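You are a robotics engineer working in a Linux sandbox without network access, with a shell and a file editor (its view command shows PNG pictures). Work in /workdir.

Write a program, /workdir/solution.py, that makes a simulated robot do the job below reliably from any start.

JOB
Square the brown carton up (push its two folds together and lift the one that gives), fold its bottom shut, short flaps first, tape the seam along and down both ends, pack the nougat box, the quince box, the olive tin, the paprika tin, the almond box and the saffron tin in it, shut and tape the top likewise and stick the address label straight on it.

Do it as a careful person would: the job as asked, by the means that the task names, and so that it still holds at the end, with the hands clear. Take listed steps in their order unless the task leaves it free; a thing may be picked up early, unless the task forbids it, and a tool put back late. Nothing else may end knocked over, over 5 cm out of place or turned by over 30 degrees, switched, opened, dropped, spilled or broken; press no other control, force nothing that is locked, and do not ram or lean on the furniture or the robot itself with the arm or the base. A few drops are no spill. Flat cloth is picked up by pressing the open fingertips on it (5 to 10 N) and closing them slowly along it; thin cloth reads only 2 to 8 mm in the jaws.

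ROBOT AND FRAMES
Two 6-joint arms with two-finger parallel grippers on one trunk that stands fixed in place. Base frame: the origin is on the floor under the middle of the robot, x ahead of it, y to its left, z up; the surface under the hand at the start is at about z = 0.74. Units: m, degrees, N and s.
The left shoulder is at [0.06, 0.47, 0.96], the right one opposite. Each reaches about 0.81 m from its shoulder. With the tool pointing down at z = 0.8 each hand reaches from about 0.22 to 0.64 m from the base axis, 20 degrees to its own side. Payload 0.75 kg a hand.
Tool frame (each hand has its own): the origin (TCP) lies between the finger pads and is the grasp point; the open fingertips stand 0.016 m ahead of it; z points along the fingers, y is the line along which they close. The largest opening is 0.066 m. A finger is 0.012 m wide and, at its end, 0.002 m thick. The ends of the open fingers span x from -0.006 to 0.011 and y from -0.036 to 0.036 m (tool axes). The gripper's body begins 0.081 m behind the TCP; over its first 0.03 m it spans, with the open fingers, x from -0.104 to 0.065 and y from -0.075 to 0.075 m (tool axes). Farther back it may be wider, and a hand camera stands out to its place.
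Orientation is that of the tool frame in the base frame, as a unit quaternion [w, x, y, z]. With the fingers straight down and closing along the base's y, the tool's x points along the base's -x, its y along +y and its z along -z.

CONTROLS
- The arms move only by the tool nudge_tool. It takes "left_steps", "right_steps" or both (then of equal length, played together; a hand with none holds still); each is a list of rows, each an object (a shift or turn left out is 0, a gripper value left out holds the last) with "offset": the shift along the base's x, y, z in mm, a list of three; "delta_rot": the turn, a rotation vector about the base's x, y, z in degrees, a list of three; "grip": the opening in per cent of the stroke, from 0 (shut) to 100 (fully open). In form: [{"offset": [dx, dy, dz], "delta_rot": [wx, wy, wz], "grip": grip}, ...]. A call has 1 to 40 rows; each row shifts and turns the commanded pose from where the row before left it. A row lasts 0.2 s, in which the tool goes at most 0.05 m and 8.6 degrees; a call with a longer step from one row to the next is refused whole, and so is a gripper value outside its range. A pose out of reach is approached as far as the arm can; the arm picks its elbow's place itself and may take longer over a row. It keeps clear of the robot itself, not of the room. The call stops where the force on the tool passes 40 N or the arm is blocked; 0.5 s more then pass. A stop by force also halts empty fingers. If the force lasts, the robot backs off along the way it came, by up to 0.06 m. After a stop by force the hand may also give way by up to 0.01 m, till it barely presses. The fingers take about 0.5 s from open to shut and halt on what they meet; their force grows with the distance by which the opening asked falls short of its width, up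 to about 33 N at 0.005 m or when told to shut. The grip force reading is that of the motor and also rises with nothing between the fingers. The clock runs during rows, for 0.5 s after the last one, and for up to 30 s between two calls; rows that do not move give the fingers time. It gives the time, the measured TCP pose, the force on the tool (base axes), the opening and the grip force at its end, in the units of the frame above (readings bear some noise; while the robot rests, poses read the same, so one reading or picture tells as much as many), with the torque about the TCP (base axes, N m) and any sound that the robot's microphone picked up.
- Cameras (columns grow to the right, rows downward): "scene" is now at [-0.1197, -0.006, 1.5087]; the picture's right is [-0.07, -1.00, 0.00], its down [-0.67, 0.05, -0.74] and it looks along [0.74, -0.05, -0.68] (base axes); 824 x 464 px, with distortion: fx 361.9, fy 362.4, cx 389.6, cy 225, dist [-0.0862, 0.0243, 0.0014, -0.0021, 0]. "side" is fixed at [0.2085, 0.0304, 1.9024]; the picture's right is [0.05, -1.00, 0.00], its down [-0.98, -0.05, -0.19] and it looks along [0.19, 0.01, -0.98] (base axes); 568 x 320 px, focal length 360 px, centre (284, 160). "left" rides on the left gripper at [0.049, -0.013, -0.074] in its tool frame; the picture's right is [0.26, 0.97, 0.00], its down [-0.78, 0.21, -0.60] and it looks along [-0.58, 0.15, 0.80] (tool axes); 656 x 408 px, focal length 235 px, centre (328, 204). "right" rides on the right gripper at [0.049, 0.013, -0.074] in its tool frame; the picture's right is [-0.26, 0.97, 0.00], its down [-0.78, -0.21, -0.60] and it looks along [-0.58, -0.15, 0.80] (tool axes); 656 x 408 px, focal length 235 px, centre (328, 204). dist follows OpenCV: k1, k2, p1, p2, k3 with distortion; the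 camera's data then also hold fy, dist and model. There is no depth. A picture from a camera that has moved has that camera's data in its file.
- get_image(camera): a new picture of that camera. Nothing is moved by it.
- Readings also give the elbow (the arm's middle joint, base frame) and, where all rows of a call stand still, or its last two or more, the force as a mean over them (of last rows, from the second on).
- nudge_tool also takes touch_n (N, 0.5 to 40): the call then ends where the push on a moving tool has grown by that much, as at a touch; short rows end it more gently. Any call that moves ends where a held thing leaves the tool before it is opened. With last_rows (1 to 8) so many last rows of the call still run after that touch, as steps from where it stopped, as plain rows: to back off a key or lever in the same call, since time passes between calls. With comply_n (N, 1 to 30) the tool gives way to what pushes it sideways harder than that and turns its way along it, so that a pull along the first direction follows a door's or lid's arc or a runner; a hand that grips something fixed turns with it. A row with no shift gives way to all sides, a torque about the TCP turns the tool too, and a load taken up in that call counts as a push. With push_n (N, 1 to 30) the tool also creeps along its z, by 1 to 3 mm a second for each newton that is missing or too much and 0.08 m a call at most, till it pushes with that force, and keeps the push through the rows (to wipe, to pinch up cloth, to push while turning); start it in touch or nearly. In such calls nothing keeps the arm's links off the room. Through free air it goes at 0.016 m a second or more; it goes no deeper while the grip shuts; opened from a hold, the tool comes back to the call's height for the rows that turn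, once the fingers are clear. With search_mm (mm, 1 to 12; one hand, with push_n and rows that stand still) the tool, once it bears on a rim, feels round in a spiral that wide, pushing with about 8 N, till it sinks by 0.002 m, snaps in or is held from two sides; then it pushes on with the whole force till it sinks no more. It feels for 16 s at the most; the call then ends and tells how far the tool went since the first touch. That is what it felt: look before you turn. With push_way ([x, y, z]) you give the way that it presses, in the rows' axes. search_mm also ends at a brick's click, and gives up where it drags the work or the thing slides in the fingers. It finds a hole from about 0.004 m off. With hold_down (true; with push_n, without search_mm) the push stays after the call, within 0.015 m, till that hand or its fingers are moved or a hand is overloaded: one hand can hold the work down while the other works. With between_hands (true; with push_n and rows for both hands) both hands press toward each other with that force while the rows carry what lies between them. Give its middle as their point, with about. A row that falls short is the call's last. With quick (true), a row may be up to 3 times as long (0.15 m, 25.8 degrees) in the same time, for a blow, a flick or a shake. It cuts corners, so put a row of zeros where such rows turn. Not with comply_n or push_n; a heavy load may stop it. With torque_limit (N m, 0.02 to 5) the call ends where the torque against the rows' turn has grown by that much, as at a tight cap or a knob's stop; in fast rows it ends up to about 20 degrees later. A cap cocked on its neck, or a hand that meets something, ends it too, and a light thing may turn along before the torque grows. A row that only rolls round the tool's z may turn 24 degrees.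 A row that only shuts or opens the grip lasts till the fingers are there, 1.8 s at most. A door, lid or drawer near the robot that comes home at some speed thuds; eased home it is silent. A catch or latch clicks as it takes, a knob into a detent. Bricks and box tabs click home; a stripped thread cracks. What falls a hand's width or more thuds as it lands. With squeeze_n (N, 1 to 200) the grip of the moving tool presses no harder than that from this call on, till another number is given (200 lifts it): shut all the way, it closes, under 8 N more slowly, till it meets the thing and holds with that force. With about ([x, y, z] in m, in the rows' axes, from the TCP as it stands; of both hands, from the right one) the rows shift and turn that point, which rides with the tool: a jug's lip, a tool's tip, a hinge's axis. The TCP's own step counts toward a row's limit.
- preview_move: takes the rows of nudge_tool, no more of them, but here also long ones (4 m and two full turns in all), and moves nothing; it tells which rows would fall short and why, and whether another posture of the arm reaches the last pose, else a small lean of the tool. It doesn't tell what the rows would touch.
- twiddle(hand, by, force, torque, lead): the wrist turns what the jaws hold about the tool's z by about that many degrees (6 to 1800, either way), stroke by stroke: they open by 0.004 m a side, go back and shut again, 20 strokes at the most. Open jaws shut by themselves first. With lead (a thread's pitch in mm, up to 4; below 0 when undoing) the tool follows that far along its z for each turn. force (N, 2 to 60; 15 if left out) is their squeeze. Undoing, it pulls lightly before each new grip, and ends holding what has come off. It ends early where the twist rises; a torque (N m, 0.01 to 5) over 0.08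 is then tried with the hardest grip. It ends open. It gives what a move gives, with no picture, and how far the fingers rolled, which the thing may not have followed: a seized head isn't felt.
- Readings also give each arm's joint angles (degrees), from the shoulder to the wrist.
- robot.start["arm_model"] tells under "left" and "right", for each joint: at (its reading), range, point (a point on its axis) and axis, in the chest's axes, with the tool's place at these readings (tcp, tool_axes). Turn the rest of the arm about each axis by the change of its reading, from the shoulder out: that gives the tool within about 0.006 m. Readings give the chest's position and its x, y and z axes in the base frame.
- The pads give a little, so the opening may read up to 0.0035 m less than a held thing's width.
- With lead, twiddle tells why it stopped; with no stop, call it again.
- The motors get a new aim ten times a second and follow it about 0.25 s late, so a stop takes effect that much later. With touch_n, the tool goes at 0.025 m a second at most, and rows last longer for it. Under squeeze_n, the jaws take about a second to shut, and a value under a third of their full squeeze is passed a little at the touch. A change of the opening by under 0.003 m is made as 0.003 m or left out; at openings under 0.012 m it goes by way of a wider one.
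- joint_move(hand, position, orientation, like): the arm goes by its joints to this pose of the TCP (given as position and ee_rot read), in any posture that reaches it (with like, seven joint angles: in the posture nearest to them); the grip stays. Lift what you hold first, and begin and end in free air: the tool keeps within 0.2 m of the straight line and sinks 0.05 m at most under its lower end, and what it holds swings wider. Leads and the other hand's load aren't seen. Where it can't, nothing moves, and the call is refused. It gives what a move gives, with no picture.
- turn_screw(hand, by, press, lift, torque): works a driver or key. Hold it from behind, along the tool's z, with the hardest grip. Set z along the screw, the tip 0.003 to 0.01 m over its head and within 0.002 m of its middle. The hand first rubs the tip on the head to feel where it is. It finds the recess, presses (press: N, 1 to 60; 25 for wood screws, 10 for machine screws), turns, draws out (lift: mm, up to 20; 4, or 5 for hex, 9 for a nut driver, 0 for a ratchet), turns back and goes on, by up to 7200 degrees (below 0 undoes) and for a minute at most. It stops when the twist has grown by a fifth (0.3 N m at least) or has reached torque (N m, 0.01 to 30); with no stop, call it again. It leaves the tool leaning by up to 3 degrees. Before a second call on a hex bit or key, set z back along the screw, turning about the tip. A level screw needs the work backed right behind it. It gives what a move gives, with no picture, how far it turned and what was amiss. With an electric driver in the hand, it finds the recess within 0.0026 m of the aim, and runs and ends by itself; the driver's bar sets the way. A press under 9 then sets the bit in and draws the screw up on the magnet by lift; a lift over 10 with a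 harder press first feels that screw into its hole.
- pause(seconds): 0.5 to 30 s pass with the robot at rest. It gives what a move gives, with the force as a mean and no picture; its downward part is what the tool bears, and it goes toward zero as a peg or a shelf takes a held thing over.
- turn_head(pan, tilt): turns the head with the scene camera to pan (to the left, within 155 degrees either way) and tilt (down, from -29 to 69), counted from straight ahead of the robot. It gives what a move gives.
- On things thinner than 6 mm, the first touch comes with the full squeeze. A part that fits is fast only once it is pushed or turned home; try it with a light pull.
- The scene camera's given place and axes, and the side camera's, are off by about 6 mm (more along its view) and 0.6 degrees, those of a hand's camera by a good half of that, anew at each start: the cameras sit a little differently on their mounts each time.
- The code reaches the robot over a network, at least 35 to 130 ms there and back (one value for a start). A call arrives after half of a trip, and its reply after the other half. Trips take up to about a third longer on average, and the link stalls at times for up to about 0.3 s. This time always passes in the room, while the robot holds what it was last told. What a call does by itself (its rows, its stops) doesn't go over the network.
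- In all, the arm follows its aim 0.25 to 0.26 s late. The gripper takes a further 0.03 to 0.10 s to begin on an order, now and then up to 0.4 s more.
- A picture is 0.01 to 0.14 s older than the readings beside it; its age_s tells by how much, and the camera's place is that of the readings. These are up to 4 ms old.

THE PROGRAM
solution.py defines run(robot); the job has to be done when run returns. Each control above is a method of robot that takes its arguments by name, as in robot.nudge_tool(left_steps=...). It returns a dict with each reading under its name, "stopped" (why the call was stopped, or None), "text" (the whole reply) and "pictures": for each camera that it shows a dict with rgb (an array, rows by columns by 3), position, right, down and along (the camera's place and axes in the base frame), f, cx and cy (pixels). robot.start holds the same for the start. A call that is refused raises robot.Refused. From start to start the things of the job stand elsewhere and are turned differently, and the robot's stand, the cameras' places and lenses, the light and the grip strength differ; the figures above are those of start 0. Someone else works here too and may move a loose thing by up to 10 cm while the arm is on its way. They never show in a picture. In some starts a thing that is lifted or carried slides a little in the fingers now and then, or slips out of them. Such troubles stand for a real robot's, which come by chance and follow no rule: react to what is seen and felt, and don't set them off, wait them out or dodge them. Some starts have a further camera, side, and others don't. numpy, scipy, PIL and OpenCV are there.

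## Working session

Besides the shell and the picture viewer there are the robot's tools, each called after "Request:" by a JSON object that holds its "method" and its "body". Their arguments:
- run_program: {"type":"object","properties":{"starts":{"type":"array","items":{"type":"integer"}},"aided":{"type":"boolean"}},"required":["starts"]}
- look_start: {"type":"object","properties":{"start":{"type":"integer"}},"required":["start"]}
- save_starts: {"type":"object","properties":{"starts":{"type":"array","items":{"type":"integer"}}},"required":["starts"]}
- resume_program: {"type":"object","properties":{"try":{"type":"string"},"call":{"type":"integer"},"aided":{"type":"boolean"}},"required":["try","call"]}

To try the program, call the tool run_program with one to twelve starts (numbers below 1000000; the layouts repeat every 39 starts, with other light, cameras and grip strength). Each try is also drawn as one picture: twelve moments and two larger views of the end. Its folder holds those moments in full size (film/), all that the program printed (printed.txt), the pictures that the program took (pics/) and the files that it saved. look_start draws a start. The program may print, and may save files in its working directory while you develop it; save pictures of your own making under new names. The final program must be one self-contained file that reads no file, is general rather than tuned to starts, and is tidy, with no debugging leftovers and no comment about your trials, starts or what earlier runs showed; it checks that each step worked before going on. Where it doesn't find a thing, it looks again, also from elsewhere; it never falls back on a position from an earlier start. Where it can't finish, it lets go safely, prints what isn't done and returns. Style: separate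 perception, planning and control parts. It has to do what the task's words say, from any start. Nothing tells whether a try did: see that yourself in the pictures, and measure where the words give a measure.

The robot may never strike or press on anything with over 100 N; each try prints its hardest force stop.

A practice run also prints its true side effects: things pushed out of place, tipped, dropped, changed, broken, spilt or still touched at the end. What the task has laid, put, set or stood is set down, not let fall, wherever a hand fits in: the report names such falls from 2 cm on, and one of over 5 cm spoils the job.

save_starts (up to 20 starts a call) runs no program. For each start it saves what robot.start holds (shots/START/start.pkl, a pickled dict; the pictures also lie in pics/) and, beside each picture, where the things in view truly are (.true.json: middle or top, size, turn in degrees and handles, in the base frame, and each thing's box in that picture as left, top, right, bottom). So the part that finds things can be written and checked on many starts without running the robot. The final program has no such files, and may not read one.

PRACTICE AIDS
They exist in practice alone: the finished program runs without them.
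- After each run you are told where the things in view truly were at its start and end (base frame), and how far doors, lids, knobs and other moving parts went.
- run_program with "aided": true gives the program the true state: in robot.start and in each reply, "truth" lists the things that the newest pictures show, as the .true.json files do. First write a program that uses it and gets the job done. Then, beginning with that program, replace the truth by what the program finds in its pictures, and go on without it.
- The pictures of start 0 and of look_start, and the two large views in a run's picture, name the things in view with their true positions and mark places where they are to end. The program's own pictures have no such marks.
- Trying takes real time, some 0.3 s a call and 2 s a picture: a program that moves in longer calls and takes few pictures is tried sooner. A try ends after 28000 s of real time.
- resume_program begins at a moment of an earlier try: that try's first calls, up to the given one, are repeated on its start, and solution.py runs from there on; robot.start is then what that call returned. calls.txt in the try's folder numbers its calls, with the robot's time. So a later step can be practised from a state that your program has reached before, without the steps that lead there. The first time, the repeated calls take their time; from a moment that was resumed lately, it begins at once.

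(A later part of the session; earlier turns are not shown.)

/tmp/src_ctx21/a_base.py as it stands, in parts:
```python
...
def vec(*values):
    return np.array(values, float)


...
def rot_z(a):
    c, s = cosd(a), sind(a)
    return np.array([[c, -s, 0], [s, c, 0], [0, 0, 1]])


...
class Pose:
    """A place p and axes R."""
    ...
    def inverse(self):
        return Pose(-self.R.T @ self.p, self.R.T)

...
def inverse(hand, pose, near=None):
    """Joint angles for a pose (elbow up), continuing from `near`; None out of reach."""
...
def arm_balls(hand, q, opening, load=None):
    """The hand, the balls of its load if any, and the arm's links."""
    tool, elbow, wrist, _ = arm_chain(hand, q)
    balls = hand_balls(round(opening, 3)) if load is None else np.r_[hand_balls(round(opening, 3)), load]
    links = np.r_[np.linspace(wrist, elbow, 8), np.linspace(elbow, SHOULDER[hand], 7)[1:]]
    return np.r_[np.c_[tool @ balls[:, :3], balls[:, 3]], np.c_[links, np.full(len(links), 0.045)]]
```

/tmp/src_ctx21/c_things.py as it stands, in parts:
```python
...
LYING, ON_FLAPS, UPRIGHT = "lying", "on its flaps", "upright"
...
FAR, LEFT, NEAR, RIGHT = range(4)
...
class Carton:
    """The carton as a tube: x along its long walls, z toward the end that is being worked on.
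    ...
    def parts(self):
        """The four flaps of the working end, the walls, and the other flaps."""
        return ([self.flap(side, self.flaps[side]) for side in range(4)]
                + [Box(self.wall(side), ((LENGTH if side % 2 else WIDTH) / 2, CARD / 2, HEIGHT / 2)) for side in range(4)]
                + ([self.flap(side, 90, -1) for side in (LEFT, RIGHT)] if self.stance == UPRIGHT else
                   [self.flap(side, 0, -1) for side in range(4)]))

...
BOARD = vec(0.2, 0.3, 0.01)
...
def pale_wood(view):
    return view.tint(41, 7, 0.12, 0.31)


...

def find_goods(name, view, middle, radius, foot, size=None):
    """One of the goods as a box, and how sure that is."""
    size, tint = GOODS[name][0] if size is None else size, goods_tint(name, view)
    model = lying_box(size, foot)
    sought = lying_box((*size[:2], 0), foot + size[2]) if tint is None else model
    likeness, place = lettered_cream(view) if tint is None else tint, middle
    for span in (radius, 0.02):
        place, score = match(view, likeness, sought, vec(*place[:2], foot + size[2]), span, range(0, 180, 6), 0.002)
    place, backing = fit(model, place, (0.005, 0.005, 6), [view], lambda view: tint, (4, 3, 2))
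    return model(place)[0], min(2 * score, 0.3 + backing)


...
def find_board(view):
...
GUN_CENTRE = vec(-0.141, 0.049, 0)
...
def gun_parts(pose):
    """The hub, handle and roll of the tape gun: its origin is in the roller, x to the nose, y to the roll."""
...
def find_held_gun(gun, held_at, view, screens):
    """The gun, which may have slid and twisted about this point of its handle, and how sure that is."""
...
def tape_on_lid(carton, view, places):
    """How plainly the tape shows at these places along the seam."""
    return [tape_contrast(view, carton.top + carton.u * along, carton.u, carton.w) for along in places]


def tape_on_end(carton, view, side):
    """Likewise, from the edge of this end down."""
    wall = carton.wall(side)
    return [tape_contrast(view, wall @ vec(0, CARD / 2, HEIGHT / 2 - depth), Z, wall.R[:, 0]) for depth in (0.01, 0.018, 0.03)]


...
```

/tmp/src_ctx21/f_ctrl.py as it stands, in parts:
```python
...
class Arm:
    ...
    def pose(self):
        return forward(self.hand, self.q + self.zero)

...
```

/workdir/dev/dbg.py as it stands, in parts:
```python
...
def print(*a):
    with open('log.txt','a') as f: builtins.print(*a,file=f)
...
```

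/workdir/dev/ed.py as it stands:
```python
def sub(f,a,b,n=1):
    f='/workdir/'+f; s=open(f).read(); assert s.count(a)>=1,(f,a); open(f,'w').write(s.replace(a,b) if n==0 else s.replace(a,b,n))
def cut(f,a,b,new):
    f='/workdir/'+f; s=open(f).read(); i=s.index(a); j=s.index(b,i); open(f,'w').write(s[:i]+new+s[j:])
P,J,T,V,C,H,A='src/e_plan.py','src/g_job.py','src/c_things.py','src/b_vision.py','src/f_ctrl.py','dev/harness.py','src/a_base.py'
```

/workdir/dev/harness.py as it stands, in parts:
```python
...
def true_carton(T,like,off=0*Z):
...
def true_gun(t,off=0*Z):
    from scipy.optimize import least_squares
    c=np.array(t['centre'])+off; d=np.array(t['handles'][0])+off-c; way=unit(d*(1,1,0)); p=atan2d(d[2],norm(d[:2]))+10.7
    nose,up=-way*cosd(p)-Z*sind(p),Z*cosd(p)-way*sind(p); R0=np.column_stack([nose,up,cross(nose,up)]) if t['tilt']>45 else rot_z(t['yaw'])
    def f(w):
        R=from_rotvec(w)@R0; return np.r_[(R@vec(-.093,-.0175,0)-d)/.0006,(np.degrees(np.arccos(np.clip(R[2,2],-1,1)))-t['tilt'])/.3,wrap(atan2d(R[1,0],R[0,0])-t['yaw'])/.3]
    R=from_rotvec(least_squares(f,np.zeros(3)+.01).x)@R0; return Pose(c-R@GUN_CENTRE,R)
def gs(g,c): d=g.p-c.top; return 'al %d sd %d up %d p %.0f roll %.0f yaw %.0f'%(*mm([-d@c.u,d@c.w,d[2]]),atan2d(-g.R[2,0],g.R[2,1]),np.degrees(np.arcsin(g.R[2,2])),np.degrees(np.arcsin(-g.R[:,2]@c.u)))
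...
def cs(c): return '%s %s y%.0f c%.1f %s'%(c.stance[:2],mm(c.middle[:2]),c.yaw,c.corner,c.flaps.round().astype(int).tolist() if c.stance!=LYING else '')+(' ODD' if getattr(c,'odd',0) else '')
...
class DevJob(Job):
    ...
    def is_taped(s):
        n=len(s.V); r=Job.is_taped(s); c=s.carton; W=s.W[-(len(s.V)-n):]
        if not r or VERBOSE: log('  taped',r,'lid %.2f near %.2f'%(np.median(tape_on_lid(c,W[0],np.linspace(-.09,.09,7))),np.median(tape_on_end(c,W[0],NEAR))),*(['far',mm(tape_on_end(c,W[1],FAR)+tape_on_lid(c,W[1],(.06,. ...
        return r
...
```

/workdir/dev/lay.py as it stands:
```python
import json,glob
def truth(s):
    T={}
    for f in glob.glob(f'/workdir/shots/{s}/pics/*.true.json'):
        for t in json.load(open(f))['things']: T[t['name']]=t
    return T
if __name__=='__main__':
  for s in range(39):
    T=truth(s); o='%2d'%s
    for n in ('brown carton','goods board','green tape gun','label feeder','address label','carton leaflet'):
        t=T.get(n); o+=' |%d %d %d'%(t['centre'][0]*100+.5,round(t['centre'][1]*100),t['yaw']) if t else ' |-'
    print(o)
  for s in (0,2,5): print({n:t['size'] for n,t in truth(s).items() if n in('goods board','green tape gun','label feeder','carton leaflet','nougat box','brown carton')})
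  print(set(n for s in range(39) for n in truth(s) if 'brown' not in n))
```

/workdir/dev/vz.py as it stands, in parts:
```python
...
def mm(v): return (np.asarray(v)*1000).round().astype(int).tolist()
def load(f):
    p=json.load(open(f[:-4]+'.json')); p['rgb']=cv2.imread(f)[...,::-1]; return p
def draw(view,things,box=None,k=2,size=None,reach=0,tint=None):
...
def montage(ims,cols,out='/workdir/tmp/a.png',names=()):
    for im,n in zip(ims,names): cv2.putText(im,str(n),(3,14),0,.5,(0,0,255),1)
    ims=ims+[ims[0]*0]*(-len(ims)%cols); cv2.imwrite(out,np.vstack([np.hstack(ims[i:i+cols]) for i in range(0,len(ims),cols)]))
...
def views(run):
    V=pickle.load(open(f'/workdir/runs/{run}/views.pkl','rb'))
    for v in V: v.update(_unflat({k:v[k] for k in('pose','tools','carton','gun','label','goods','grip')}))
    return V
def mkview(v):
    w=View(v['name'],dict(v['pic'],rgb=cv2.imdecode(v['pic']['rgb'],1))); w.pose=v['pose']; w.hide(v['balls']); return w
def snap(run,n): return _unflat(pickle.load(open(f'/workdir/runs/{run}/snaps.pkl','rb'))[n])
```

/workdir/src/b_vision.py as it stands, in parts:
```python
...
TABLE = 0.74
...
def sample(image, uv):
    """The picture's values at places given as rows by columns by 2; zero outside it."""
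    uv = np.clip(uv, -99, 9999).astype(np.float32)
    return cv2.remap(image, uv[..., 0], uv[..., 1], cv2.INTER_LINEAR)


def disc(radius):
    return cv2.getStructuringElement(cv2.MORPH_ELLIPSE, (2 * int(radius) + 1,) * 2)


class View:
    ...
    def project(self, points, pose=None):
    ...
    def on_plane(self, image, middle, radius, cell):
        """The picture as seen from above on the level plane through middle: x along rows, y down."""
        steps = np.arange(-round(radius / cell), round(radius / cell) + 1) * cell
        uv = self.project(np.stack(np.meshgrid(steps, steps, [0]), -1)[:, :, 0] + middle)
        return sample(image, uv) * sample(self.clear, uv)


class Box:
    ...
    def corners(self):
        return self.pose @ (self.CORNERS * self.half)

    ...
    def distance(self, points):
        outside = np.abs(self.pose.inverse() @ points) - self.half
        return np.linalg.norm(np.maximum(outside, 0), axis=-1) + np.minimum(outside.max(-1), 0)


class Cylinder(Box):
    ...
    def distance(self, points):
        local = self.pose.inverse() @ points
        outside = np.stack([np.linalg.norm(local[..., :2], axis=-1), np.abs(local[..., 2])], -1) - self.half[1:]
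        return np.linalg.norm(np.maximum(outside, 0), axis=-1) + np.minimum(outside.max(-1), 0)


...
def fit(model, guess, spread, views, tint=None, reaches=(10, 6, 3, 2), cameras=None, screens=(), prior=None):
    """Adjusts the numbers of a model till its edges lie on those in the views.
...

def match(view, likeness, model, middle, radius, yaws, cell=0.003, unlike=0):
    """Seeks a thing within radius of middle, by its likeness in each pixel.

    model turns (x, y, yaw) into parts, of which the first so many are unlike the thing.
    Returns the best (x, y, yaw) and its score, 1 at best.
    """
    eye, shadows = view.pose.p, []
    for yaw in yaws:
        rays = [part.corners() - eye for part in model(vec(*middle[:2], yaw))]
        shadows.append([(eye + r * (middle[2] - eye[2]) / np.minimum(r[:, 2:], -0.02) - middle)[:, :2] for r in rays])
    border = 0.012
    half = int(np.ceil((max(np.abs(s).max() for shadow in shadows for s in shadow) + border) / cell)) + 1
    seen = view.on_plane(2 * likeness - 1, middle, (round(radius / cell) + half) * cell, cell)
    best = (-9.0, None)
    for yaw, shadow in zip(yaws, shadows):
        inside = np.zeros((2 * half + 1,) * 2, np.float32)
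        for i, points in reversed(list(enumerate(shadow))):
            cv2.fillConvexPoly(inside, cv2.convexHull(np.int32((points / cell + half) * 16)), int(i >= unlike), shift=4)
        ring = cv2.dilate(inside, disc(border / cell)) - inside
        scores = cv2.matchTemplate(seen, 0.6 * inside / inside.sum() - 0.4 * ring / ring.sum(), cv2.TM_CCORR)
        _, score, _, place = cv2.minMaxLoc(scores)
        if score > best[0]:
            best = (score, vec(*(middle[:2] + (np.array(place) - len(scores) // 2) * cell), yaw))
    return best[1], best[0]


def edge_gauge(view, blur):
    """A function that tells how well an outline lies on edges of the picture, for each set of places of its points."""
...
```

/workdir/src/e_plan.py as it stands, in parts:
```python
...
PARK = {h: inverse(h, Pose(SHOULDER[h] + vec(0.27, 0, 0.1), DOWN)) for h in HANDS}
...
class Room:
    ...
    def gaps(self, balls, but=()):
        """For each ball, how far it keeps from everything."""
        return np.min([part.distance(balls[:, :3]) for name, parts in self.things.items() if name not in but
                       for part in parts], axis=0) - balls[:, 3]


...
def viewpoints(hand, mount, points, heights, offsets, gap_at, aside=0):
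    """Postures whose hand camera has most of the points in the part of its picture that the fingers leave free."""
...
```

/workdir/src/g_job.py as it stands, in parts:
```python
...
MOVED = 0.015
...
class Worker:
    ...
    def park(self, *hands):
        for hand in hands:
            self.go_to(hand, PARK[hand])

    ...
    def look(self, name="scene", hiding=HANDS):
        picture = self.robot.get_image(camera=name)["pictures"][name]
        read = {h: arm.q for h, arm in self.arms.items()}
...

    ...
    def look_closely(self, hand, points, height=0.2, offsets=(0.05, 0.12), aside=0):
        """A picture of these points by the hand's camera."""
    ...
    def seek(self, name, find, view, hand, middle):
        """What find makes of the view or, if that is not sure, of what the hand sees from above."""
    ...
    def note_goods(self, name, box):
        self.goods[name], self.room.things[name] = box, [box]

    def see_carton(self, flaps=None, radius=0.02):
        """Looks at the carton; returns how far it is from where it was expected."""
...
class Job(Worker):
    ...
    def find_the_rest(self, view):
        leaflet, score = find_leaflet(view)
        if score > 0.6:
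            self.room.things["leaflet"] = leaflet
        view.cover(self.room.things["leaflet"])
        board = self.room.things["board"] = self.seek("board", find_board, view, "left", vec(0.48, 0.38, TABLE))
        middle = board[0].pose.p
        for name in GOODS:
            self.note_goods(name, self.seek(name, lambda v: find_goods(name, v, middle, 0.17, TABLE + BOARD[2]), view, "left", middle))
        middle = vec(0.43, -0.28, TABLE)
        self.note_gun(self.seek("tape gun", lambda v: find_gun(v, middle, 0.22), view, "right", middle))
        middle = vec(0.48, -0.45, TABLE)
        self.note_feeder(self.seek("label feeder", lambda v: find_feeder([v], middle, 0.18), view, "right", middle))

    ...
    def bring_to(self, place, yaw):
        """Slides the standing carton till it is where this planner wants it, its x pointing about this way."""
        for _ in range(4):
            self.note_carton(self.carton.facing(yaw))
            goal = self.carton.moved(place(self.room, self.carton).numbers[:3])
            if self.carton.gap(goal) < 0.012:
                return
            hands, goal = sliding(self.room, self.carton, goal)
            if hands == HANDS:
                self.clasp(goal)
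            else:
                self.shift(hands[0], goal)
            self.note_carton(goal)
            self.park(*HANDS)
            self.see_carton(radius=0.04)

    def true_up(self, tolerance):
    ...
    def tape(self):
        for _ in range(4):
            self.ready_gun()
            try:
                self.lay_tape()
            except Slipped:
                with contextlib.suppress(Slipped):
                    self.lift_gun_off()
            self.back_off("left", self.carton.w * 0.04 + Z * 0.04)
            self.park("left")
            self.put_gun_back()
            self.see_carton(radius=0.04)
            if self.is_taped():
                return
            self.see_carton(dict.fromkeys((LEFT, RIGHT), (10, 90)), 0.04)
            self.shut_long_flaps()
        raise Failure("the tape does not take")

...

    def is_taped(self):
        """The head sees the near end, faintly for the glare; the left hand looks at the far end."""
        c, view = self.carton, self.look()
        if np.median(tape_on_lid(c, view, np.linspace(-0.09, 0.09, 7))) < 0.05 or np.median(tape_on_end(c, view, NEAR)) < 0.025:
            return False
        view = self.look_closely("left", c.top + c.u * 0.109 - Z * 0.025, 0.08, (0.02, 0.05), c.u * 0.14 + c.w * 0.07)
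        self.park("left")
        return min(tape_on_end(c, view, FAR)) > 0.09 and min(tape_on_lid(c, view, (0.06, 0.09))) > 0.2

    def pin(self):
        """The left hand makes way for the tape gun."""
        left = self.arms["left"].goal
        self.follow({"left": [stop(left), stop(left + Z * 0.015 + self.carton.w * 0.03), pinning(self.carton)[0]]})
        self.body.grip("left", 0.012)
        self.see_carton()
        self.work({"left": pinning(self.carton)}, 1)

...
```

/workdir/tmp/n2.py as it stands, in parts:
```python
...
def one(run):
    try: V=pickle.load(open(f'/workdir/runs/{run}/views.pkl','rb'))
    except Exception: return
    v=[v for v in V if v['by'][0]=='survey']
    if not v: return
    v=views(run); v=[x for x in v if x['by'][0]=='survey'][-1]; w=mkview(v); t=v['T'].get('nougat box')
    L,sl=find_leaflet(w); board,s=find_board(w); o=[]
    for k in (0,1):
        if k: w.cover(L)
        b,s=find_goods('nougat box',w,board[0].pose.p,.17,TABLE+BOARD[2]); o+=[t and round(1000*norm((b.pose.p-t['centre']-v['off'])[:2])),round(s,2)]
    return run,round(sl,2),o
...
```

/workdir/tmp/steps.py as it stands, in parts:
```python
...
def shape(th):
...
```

View /workdir/tmp/a.png

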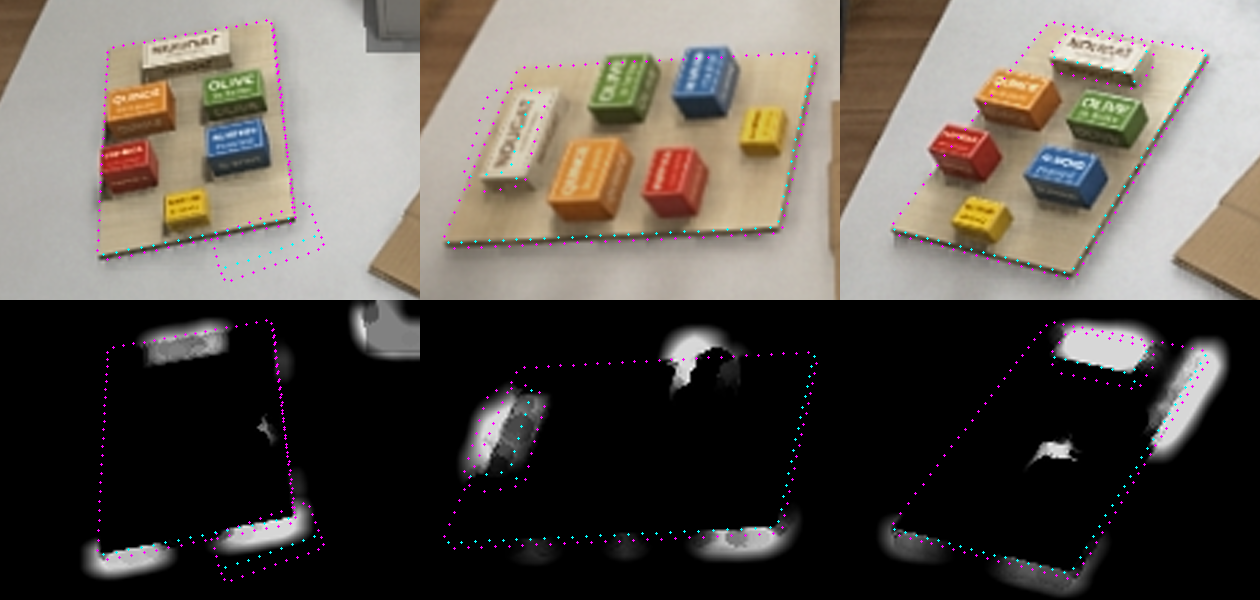

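```bash
cd /workdir && export PYTHONPATH=dev:tmp:$PYTHONPATH OMP_NUM_THREADS=1 && cat > tmp/n3.py <<'E'
from vz import *
import glob,os
from multiprocessing import Pool
def one(run):
    try: V=pickle.load(open(f'/workdir/runs/{run}/views.pkl','rb'))
    except Exception: return
    if not [v for v in V if v['by'][0]=='survey']: return
    v=[x for x in views(run) if x['by'][0]=='survey'][-1]; w=mkview(v); t=v['T'].get('nougat box')
    board=find_board(w)[0][0]
    stroke = disc(max(2, 0.007 * w.focal[0] / (w.pose.p[2] - TABLE)))
    paper = cv2.morphologyEx(w.rgb, cv2.MORPH_CLOSE, stroke); light=paper.max(2); sat=(paper[...,0]-paper[...,2])/(light+.03)
    g=lambda a,b:np.stack(np.meshgrid(np.linspace(-a,a,15),np.linspace(-b,b,7),[0]),-1)[:,:,0]
    top=Pose(vec(*t['centre'])+v['off']+Z*.012,rot_z(t['yaw']))@g(.04,.012)
    wood=board.pose@(g(.09,.14)+Z*.005); ring=board.pose@np.array([(sx*.115,y,-.005) for sx in(-1,1) for y in np.linspace(-.15,.15,20)]+[(x,sy*.165,-.005) for sy in(-1,1) for x in np.linspace(-.1,.1,20)])[None]
    S=lambda P,im:sample(im,w.project(P)).ravel()
    ws=S(wood,sat); ok=S(wood,pale_wood(w))>.5
    return np.median(S(top,sat)),np.median(S(top,light)),np.median(ws[ok]),np.median(S(wood,light)[ok]),np.percentile(S(ring,sat),75),run
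if __name__=='__main__':
    runs=[os.path.basename(d) for d in sorted(glob.glob('/workdir/runs/*')) if os.path.basename(d)[:3]>='104']
    R=[o for o in Pool().map(one,runs) if o]; A=np.array([r[:5] for r in R]); np.set_printoptions(precision=3)
    for n,c in zip(('top sat','top light','wood sat','wood light','table sat'),A.T): print(n,np.percentile(c,[0,5,25,50,75,95,100]))
    print('ratio',np.percentile(A[:,0]/A[:,2],[0,5,25,50,75,95,100]))
E
python3 tmp/n3.py
```

```text
top sat [0.007 0.036 0.06  0.086 0.103 0.126 0.155]
top light [1.    1.001 1.041 1.075 1.101 1.146 1.23 ]
wood sat [0.174 0.197 0.21  0.218 0.228 0.265 0.267]
wood light [0.768 0.8   0.861 0.894 0.911 0.948 1.001]
table sat [0.005 0.011 0.026 0.042 0.052 0.105 0.113]
ratio [0.032 0.151 0.276 0.377 0.498 0.564 0.686]
```

```bash
cd /workdir && export PYTHONPATH=dev:tmp:$PYTHONPATH OMP_NUM_THREADS=1 && python3 - <<'E'
from ed import *
sub(V,'yaws, cell=0.003, unlike=0):\n    """Seeks a thing within radius of middle, by its likeness in each pixel.','yaws, cell=0.003, unlike=0, on=None):\n    """Seeks a thing within radius of middle, and on a box if that is given, by its likeness in each pixel.')
sub(V,'''    best = (-9.0, None)
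    for yaw, shadow in zip(yaws, shadows):
        inside''','''    steps = np.arange(-round(radius / cell), round(radius / cell) + 1) * cell
    places = np.stack(np.meshgrid(middle[0] + steps, middle[1] + steps, [on.pose.p[2] if on else 0]), -1)[:, :, 0]
    barred, best = np.float32(on.distance(places) > 0) if on else 0, (-9.0, None)
    for yaw, shadow in zip(yaws, shadows):
        inside''')
sub(V,'''        _, score, _, place = cv2.minMaxLoc(scores)
        if score > best[0]:
            best = (score, vec(*(middle[:2] + (np.array(place) - len(scores) // 2) * cell), yaw))
    return best[1], best[0]


def edge_gauge''','''        _, score, _, (column, row) = cv2.minMaxLoc(scores - barred)
        if score > best[0]:
            best = (score, vec(*places[row, column, :2], yaw))
    return best[1], best[0]


def edge_gauge''')
sub(T,'def find_goods(name, view, middle, radius, foot, size=None):','def find_goods(name, view, middle, radius, foot, size=None, on=None):')
sub(T,'span, range(0, 180, 6), 0.002)\n    place, backing = fit(model, place, (0.005, 0.005, 6)','span, range(0, 180, 6), 0.002, on=on)\n    place, backing = fit(model, place, (0.005, 0.005, 6)')
sub(J,'''            self.note_goods(name, self.seek(name, lambda v: find_goods(name, v, middle, 0.17, TABLE + BOARD[2]), view, "left", middle))''',
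'''            self.note_goods(name, self.seek(name, lambda v: find_goods(name, v, middle, 0.17, TABLE + BOARD[2], on=board[0]),
                                            view, "left", middle))''')
E
sed -i 's/TABLE+BOARD\[2\]); o+=/TABLE+BOARD[2],on=board[0] if k else None); o+=/' tmp/n2.py; python3 tmp/n2.py
python3 - <<'E'
from vz import *
for v in views('118_start335'):
    if v['n']>160:
        t=true_carton(v['T'],v['carton'],v['off']) if v['name']=='scene' else None; g=v['T'].get('green tape gun')
        print(v['n'],v['name'],v['by'][:3],t and cs(t),g and (mm(g['centre']),g['yaw'],g['tilt']))
E
grep -n "" runs/118_start335/calls.txt | sed -n 200,222p | cut -c1-150
```

```text
90 leaflet min [0.41, 0.94, 0.97, 1.0, 1.0]
106_start128 1.34 [15, np.float64(0.68), 15, np.float64(0.68)]
107_start152 1.04 [26, np.float64(0.35), 26, np.float64(0.35)]
107_start237 1.31 [283, np.float64(0.43), 10, 0.67]
109_start152 1.06 [32, np.float64(0.35), 32, np.float64(0.35)]
112_start152 1.04 [25, np.float64(0.44), 25, np.float64(0.44)]
112_start185 1.17 [15, np.float64(0.66), 15, np.float64(0.66)]
118_start327 1.48 [156, np.float64(0.57), 4, np.float64(0.92)]
118_start341 1.24 [15, np.float64(0.88), 15, np.float64(0.88)]
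164 scene ['see_gun', 'line_up', 'take_gun'] on [374, -61] y27 c89.6 [97, 91, 98, 91] ([427, -254, 769], -1.0, 0)
178 scene ['see_gun_in_hand', 'see_gun_in_hand', 'steer'] on [374, -61] y27 c89.6 [97, 91, 96, 91] ([467, -7, 1093], 28.0, 93)
180 scene ['see_gun_in_hand', 'see_gun_in_hand', 'steer'] on [374, -61] y27 c89.6 [97, 91, 96, 91] ([468, -11, 1087], 26.0, 91)
182 scene ['see_gun_in_hand', 'see_gun_in_hand', 'steer'] on [374, -61] y27 c89.6 [97, 91, 96, 91] ([495, 2, 1020], 25.0, 91)
185 scene ['see_gun_in_hand', 'see_gun_in_hand', 'lay_tape'] on [374, -61] y27 c89.6 [97, 91, 96, 91] ([440, -25, 1070], 31.0, 91)
187 scene ['see_gun_in_hand', 'see_gun_in_hand', 'lay_tape'] on [374, -61] y27 c89.6 [97, 91, 96, 91] ([400, -47, 1070], 30.0, 91)
190 scene ['see_carton', 'see_carton', 'pin'] on [373, -59] y27 c89.6 [96, 91, 96, 91] ([398, -46, 1070], 30.0, 90)
192 scene ['lay_tape', 'tape', 'run'] on [373, -59] y27 c89.6 [96, 91, 96, 91] ([398, -46, 1070], 30.0, 90)
194 scene ['see_gun_in_hand', 'see_gun_in_hand', 'lay_tape'] on [373, -59] y26 c89.6 [96, 91, 96, 91] ([306, -94, 1066], 28.0, 89)
196 scene ['see_gun_in_hand', 'see_gun_in_hand', 'lay_tape'] on [373, -59] y27 c89.6 [96, 91, 96, 91] ([232, -131, 1055], 27.0, 90)
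198 scene ['see_gun_in_hand', 'see_gun_in_hand', 'steer'] on [373, -60] y27 c89.6 [96, 91, 96, 91] ([177, -156, 1012], 27.0, 89)
217 right ['look_closely', 'see_gun_closely', 'put_gun_down'] None ([433, -254, 769], -2.0, 0)
219 scene ['see_carton', 'see_carton', 'tape'] on [398, -74] y9 c89.6 [90, 90, 95, 91] ([433, -254, 769], -2.0, 0)
220 scene ['is_taped', 'is_taped', 'tape'] on [398, -74] y9 c89.6 [90, 89, 95, 91] ([433, -254, 769], -2.0, 0)
200:200 418.6 s nudge_tool
201:201 419.8 s nudge_tool
202:202 420.8 s nudge_tool
203:203 421.8 s nudge_tool
204:204 424.9 s nudge_tool
205:205 427.1 s nudge_tool
206:206 431.7 s nudge_tool
207:207 434.3 s nudge_tool
208:208 435.5 s joint_move
209:209 438.5 s nudge_tool
210:210 439.6 s nudge_tool
211:211 441.0 s nudge_tool
212:212 442.0 s nudge_tool
213:213 443.3 s nudge_tool
214:214 446.2 s nudge_tool
215:215 447.4 s joint_move
216:216 450.0 s nudge_tool
217:217 450.1 s get_image
218:218 453.7 s nudge_tool
219:219 453.8 s get_image
220:220 454.0 s get_image
221:221 455.5 s nudge_tool
222:222 456.4 s nudge_tool
```

```bash
cd /workdir && ls runs/118_start335/film; cat runs/118_start335/printed.txt | tail -5; sed -n '/^def pinning/,/^def turning_over/p' src/e_plan.py; python3 - <<'E'
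import cv2,glob,numpy as np
F=sorted(glob.glob('/workdir/runs/118_start335/film/*'))[-4:]
ims=[cv2.imread(f) for f in F]; print([i.shape for i in ims])
ims=[cv2.resize(i,(640,int(640*i.shape[0]/i.shape[1]))) for i in ims]
cv2.imwrite('/workdir/tmp/a.png',np.vstack([np.hstack(ims[:2]),np.hstack(ims[2:])]))
E
```

```text
00_0s.png
01_37s.png
02_87s.png
03_119s.png
04_174s.png
05_218s.png
06_304s.png
07_368s.png
08_395s.png
09_404s.png
10_438s.png
11_459s.png
def pinning(carton):
    """The left hand holds the carton down beside the tape's way."""
    pose = on_lid(carton, 0.04, 0.053, 25, 45)
    return [stop(pose + Z * 0.012), stop(pose + Z * 0.004), stop(pose, -Z * 3), stop(pose, -Z * 15)]


def turning_over(carton, goal):
[(400, 640, 3), (400, 640, 3), (400, 640, 3), (400, 640, 3)]
```

View /workdir/tmp/a.png

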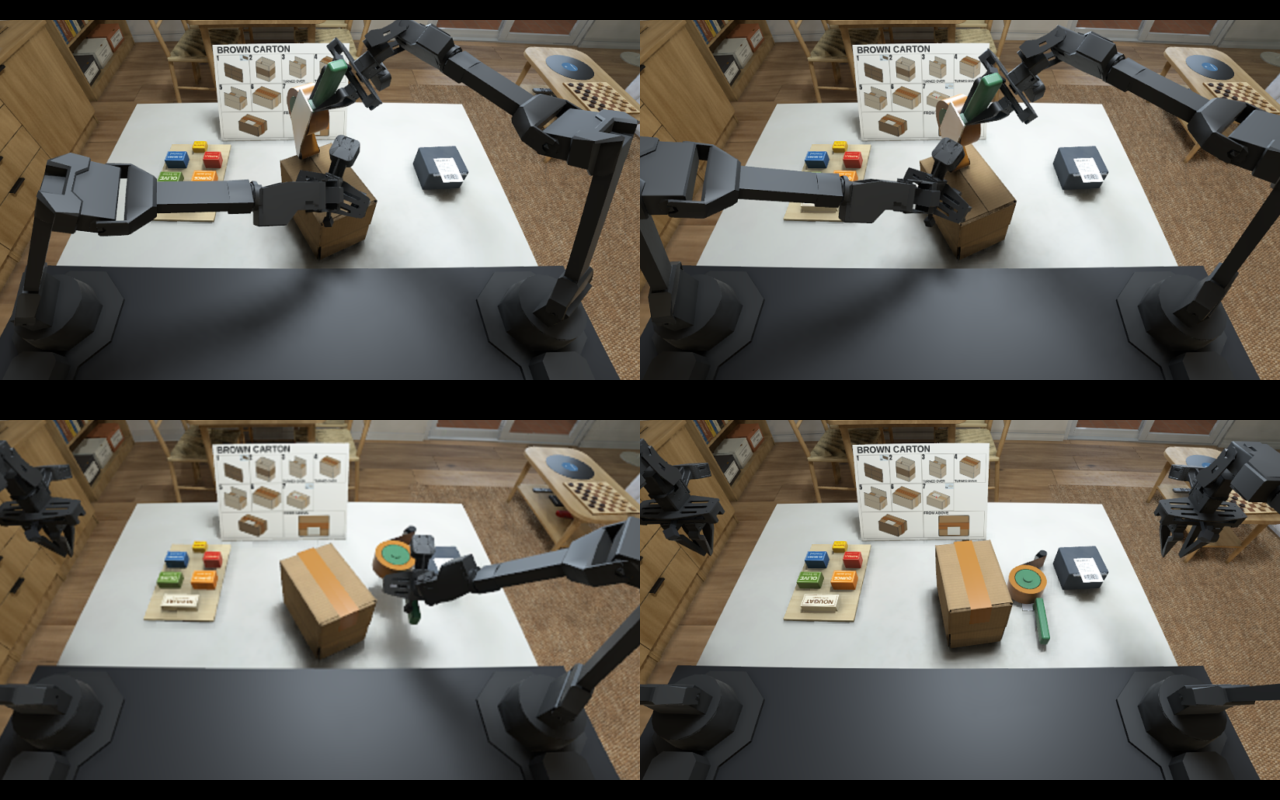

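```bash
cd /workdir && export PYTHONPATH=dev:tmp:$PYTHONPATH OMP_NUM_THREADS=1 && python3 - <<'E'
from vz import *
for v in views('118_start335'):
    if v['n'] in (198,217,219):
        print(v['n'],[(k[13:],mm(t['centre'])) for k,t in v['T'].items() if 'carton' in k][:4],mm(v['tools']['right'].p),v['tools']['right'].R[:,2].round(2),v['tools']['right'].R[:,0].round(2))
        if v['n']==217:
            w=mkview(v); montage([draw(w,[v['carton'].parts()],box=(0,0,656,408),k=1.3)],1)
E
sed -n '/    def travel/,/    def settle/p' src/f_ctrl.py
```

```text
    def travel(self, routes, **options):
        """Goes by the joints through a list of true joint angles for each hand."""
        paths = {}
        for h, stops in routes.items():
            arm, paths[h] = self.arms[h], []
            start = arm.wanted
            for end in np.array(stops) - arm.zero:
                if start[4] * end[4] < 0:
                    middle = start + (end - start) * np.clip(start[4] / (start[4] - end[4]), 0.3, 0.7)
                    middle[4] = np.sign(start[4]) * WRIST_BEND
                    if not (self.play({h: paths[h] + joint_path(h, start, middle)}) and self.bend_over(h)):
                        return False
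                    start, paths[h] = arm.wanted, []
                start, paths[h] = end, paths[h] + joint_path(h, start, end)
        count = max(map(len, paths.values()))
        return self.play({h: path + path[-1:] * (count - len(path)) for h, path in paths.items()}, **options)

    def bend_over(self, hand):
        """Bends the wrist through straight to its other side, which rows cannot be trusted to do."""
        arm = self.arms[hand]
        arm.row_to(arm.wanted * vec(1, 1, 1, 1, -1, 1))
        aim = forward(hand, arm.aim)
        try:
            reply = self.robot.joint_move(hand=hand, position=aim.p.tolist(), like=np.insert(arm.aim, 2, 0).tolist(),
                                          orientation=np.roll(Rotation.from_matrix(aim.R).as_quat(), 1).tolist())
        except self.robot.Refused:
            arm.resync()
            return False
        return self.followed(self.take(reply), [hand])

    def followed(self, reply, hands):
        """Whether the arms did as told; if not, they go on from where they are."""
        astray = any(abs(self.arms[h].q[3] - self.arms[h].wanted[3]) > 60 for h in hands)
        if not (astray or reply["stopped"] or any("out of reach" in key for key in reply)):
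            return True
        for h, arm in self.arms.items():
            arm.doubt = 1.0
            if h in hands:
                arm.resync()
            elif norm(arm.force) < norm(arm.force + arm.push[:3]) - 3:  # the stop has taken this hand's push away too
                arm.aim = arm.q.copy()
                self.play({h: [arm.wanted]}, free=False)
        return False

    def settle(self, *hands, tolerance=0.0012, tries=3):Traceback (most recent call last):
  File "<stdin>", line 4, in <module>
KeyError: 'centre'
```

View /workdir/tmp/a.png

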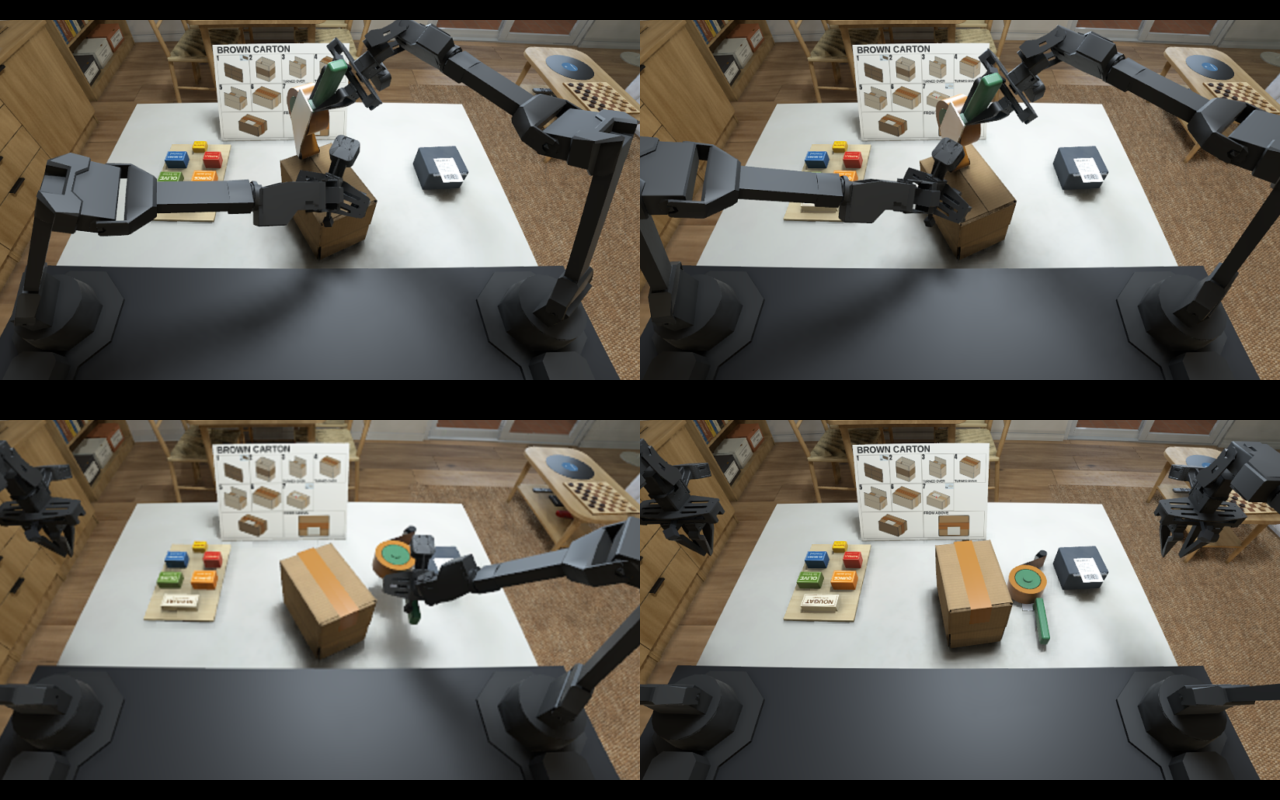

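```bash
cd /workdir && export PYTHONPATH=dev:tmp:$PYTHONPATH OMP_NUM_THREADS=1 && python3 - <<'E'
from vz import *
for v in views('118_start335'):
    if v['n'] in (198,217,219):
        print(v['n'],[(k[13:],mm(t['centre'])) for k,t in v['T'].items() if 'carton' in k and 'centre' in t][:4],mm(v['tools']['right'].p),v['tools']['right'].R[:,2].round(2),v['tools']['right'].R[:,0].round(2))
E
```

```text
198 [('', [338, 6, 859]), ('front bottom flap', [354, -26, 907]), ('right bottom flap', [306, -91, 900]), ('back bottom flap', [385, -91, 907])] [142, -172, 1022] [ 0.1  0.9 -0.5] [-0.8  0.3  0.4]
217 [('', [383, -2, 859]), ('back wall', [405, -144, 859]), ('back bottom flap', [399, -109, 907]), ('back top flap', [404, -143, 775])] [379, -304, 930] [ 0.3  0.1 -0.9] [ 0.  -1.  -0.1]
219 [('', [383, -2, 859]), ('back wall', [405, -144, 859]), ('back bottom flap', [399, -109, 907]), ('right bottom flap', [323, -84, 900])] [330, -470, 1060] [ 0.  0. -1.] [-1. -0. -0.]
```

```bash
cd /workdir && export PYTHONPATH=dev:tmp:$PYTHONPATH OMP_NUM_THREADS=1 && cat > tmp/v9.py <<'E'
from vz import *
s=snap('118_start335',160); room=s['room']; eyes=s['eyes']
other=arm_balls('right',PARK['right'],.036)
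def n(c,aside,hs=(.08,.13),hand='left'):
    room.things['carton']=c.parts()
    def gap(P):
        b=np.concatenate([arm_balls(hand,q,.012) for q in P]); return room.gaps(b).min()
    return len(viewpoints(hand,eyes.mounts[hand],(c.top+c.u*.109-Z*.025)[None],hs,(.02,.05),gap,c.u*aside[0]+c.w*aside[1]))
for st in (ON_FLAPS,UPRIGHT):
  for x in ((.37,-.06,28),(.37,-.09,28),(.355,-.09,33),(.38,-.1,22),(.4,-.074,9),(.4,-.12,15),(.43,-.03,45),(.35,-.14,40)):
    c=Carton(*x,90,st,(90,)*4); print(st,x,n(c,(.14,.07)),n(c,(.1,.1)),n(c,(.14,-.07),hand='right'),n(c,(.1,-.1),hand='right'))
E
python3 tmp/v9.py; sed -n '/^def sliding/,/^def squaring_margins/p' src/e_plan.py
```

```text
on its flaps (0.37, -0.06, 28) 66 116 0 0
on its flaps (0.37, -0.09, 28) 58 99 0 0
on its flaps (0.355, -0.09, 33) 100 146 0 0
on its flaps (0.38, -0.1, 22) 18 52 0 1
on its flaps (0.4, -0.074, 9) 0 8 0 4
on its flaps (0.4, -0.12, 15) 0 10 0 4
on its flaps (0.43, -0.03, 45) 133 171 0 0
on its flaps (0.35, -0.14, 40) 122 157 0 1
upright (0.37, -0.06, 28) 63 94 0 0
upright (0.37, -0.09, 28) 51 92 0 1
upright (0.355, -0.09, 33) 94 125 0 1
upright (0.38, -0.1, 22) 17 54 0 2
upright (0.4, -0.074, 9) 0 10 0 6
upright (0.4, -0.12, 15) 0 13 0 5
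upright (0.43, -0.03, 45) 105 131 0 0
upright (0.35, -0.14, 40) 114 140 0 2
def sliding(room, carton, goal):
    """Which hands are to slide the standing carton, one by a flap or both by its corners, and how far at one go."""
    options = []
    for stage in (goal, carton.moved((*goal.numbers[:2], carton.yaw)), part_way(carton, goal, 0.5)):
        if carton.gap(stage) > 0.01:
            options.append(max(((min(rehearse(room, h, shifting(carton, stage)), 10), (h,), stage) for h in HANDS), key=lambda o: o[0]))
            options.append((min(rehearse(room, h, clasping(carton, stage, h), 0.048, (False, True), ("table",)) for h in HANDS), HANDS, stage))
        for margin, hands, stage in options:
            if margin > -12:
                return hands, stage
    return max(options, key=lambda o: o[0])[1:]


def squaring_margins(room, c):
```

```bash
cd /workdir && export PYTHONPATH=dev:tmp:$PYTHONPATH OMP_NUM_THREADS=1 && python3 - <<'E'
from ed import *
cut(J,'    def is_taped(self):','    def pin(self)','''    def is_taped(self):
        """The head sees the near end, faintly for the glare; the left hand looks at the far end."""
        moved, view, c = self.see_carton(radius=0.04), self.look(), self.carton
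        if np.median(tape_on_lid(c, view, np.linspace(-0.09, 0.09, 7))) < 0.05 or np.median(tape_on_end(c, view, NEAR)) < 0.025:
            return False
        if moved > MOVED:
            self.bring_to(taping_station, 33)
            c = self.carton
        view = self.look_closely("left", c.top + c.u * 0.109 - Z * 0.025, 0.08, (0.02, 0.05), c.u * 0.14 + c.w * 0.07)
        self.park("left")
        return min(tape_on_end(c, view, FAR)) > 0.09 and min(tape_on_lid(c, view, (0.06, 0.09))) > 0.2

''')
sub(J,'''            self.see_carton(radius=0.04)
            if self.is_taped():''','''            if self.is_taped():''')
sub(H,"W=s.W[-(len(s.V)-n):]","W=s.W[-2:] if s.V[-1]['name']=='left' else s.W[-1:]")
E
cat > tmp/e1.py <<'E'
from vz import *
import sys,glob,os
def crop(w,P,size):
    uv=w.project(np.array(P)); c=(uv.min(0)+uv.max(0))/2; r=(uv.max(0)-uv.min(0))/2+4; s=np.array(size); r=s/2*max(2*r/s)
    return draw(w,[],box=np.r_[c-r,c+r],size=size)
ims=[];names=[]
for d in sorted(glob.glob('/workdir/runs/%s*'%sys.argv[1])):
    run=os.path.basename(d); V=views(run); row=[]
    if not any(v['by'][0]=='stick_label' for v in V): continue
    for st in (ON_FLAPS,UPRIGHT):
        I=[i for i,v in enumerate(V) if v['name']=='left' and 'is_taped' in v['by'] and v['carton'].stance==st][-1]
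        for v,sg in ((V[I-1],-1),(V[I],1)):
            c=v['carton']; row.append(crop(mkview(v),[c.top+c.u*sg*a+c.w*b-Z*z for a,z in((.109,.075),(.07,0)) for b in(-.05,.05)],(126,126)))
    v=[v for v in V if v['by'][0]=='stick_label'][-1]; row.append(crop(mkview(v),np.concatenate([p.corners() for p in v['carton'].parts()]),(126,126)))
    ims+=row; names+=[run[9:]]+['']*4
montage(ims,10,names=names)
E
python3 tmp/e1.py 118
```

```text
(no output)
```

View /workdir/tmp/a.png

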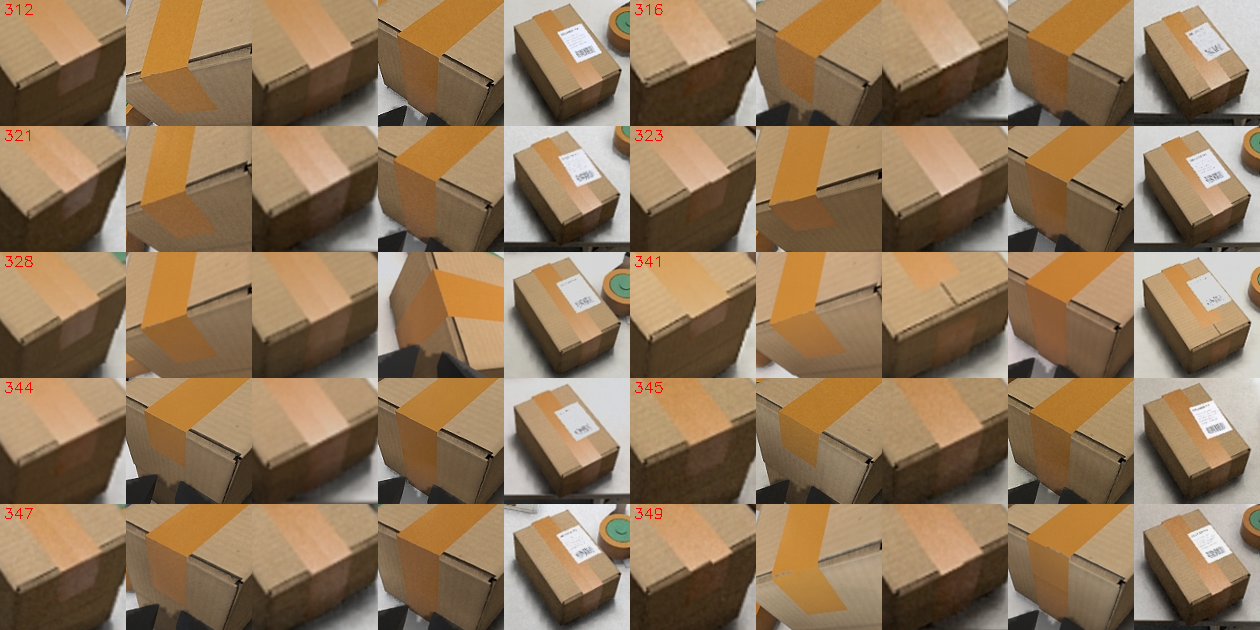

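```bash
cd /workdir && export PYTHONPATH=dev:tmp:$PYTHONPATH OMP_NUM_THREADS=1 && sed -n '/^def find_held_gun/,/^def gapes/p' src/c_things.py; sed -n '/^def fit(/,/^def match(/p' src/b_vision.py; grep "^flat" runs/118_start341/log.txt; cat > tmp/g9.py <<'E'
from vz import *
V=views('118_start341'); ims=[];names=[]
for i,v in enumerate(V):
    if v['n'] in (641,643,645,647):
        w=mkview(v); tool=v['tools']['right']; g0=tool@v['grip'].inverse(); c=v['carton']
        g,s=find_held_gun(g0,v['grip'].p,w,c.parts()); t=true_gun(v['T']['green tape gun'],v['off'])
        print(v['n'],'%.2f'%s,gs(g0,c),'|',gs(g,c),'|',gs(t,c))
        uv=w.project(g@np.array([GUN_CENTRE+X*.02]))[0]; box=np.r_[uv-(70,80),uv+(70,80)]
        ims.append(draw(w,[gun_parts(g)],box=box,size=(315,360))); names.append(v['n'])
        ims.append(draw(w,[gun_parts(t)],box=box,size=(315,360))); names.append('true')
montage(ims[0::2]+ims[1::2],4,names=names[0::2]+names[1::2])
E
python3 tmp/g9.py
```

```text
def find_held_gun(gun, held_at, view, screens):
    """The gun, which may have slid and twisted about this point of its handle, and how sure that is."""
    def slid(x):
        return gun @ Pose(held_at + x[:3], from_rotvec(x[3:])) @ Pose(-held_at, np.eye(3))

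    def model(x):
        return held_gun_parts(slid(x))

    gauge, outline = edge_gauge(view, 1.0), Outline(model(np.zeros(6)), view, screens=screens)
    if len(outline.uv) < 30:
        return gun, 0
    small = [(slide, 0, rise, -lever * skew, twist, lever) for slide in np.arange(-0.008, 0.013, 0.004) for rise in (-0.003, 0, 0.003)
             for twist in np.arange(-9, 9.1, 1.5) for lever in np.arange(-6, 6.1, 1.5) for skew in (0, 1)]
    large = [(slide, 0, rise, 0, twist, lever) for slide in np.arange(-0.008, 0.029, 0.006) for rise in np.arange(-0.039, 0.01, 0.004)
             for twist in np.arange(-25, 25.1, 2) for lever in (-2, 1)]
    slips, points = np.array(small + large), gun.inverse() @ outline.points - held_at
    turns = Rotation.from_rotvec(slips[:, 3:], degrees=True).as_matrix()
    places = gun @ (points @ turns.transpose(0, 2, 1) + held_at + slips[:, None, :3])
    scores, handle = gauge(outline, places), outline.rim & (outline.index == 1)
    if handle.sum() > 3:
        green, uv, out = gun_green(view), view.project(places[:, handle]), outline.normal[handle] * 2
        scores = scores + 0.3 * (sample(green, uv - out) - sample(green, uv + out)).mean(1)
    best = (scores - np.minimum(0.02 * ((slips / (0.004, 1, 0.003, 6, 4, 3)) ** 2).sum(1), 0.15)).argmax()
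    x, _ = fit(model, slips[best], (0.003, 0.001, 0.002, 1.5, 2, 2), [view], None, (2, 2), screens=screens)
    return slid(x), scores[best]


def gapes(carton, view):
def fit(model, guess, spread, views, tint=None, reaches=(10, 6, 3, 2), cameras=None, screens=(), prior=None):
    """Adjusts the numbers of a model till its edges lie on those in the views.

    model turns the numbers into parts, cameras (if given) into the views' poses; spread tells how
    far each may be off. Returns them and the share of the rim that was found where it should be.
    """
    x, spread = np.array(guess, float), np.array(spread, float)
    prior = x.copy() if prior is None else prior
    tints = [tint and tint(view) for view in views]

    def misses(x):
        parts, poses = model(x), cameras(x) if cameras else [None] * len(views)
        return np.concatenate([outline.misses(parts, pose) for outline, pose in zip(outlines, poses)])

    for reach in reaches:
        for view, pose in zip(views, cameras(x) if cameras else ()):
            view.pose = pose
        outlines = [Outline(model(x), view, screens=screens).search(reach, t) for view, t in zip(views, tints)]
        trust = ramp(np.concatenate([outline.strength for outline in outlines]), 0.15, 0.5)
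        left = misses(x)
        slopes = np.array([(misses(x + d * 1e-3) - left) / 1e-3 for d in np.diag(spread)]).T
        move = np.zeros(len(x))
        for scale in np.linspace(max(reach / 2, 0.7), max(reach / 6, 0.7), 6):
            weighted = slopes.T * trust / (1 + ((left + slopes @ move) / scale) ** 2) / (4 + scale ** 2)
            move = -np.linalg.solve(weighted @ slopes + np.eye(len(x)), weighted @ left + (x - prior) / spread)
        x = x + move * spread
    for view, pose in zip(views, cameras(x) if cameras else ()):
        view.pose = pose
    return x, support(model(x), views, tint, screens)


def support(parts, views, tint=None, screens=()):
    """The share of the parts' rim that the views show where it should be."""
    outlines = [Outline(parts, view, screens=screens).search(3, tint and tint(view)) for view in views]
    found = sum((o.rim & (o.strength > 0.25) & (np.abs(o.offset) < 1.5)).sum() for o in outlines)
    return found / max(sum(o.rim.sum() for o in outlines), 20)


def match(view, likeness, model, middle, radius, yaws, cell=0.003, unlike=0, on=None):
flat ly [383, 89] y-119 c1.9  true ly [393, 84] y-120 c2.0  zero [-0.9 -0.4  0.3  0.5  4.1 -4.8] [ 0.4 -0.2  0.2  1.1  0.9 -4.5]
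641 0.55 al 32 sd 1 up 16 p 55 roll -1 yaw 0 | al 40 sd 7 up 18 p 57 roll -3 yaw 2 | al 29 sd -5 up 12 p 56 roll 1 yaw -2
643 0.63 al 91 sd 0 up 11 p 44 roll -0 yaw 0 | al 93 sd 1 up 5 p 47 roll -2 yaw -0 | al 80 sd -11 up 13 p 42 roll 5 yaw -3
645 0.71 al 128 sd 19 up -1 p 32 roll -1 yaw -3 | al 116 sd -2 up 4 p 29 roll 3 yaw 2 | al 115 sd -12 up 10 p 27 roll 11 yaw 1
647 0.75 al 123 sd 10 up -5 p 33 roll -1 yaw -2 | al 117 sd -4 up 1 p 30 roll 3 yaw 1 | al 118 sd -13 up 7 p 29 roll 11 yaw -1
```

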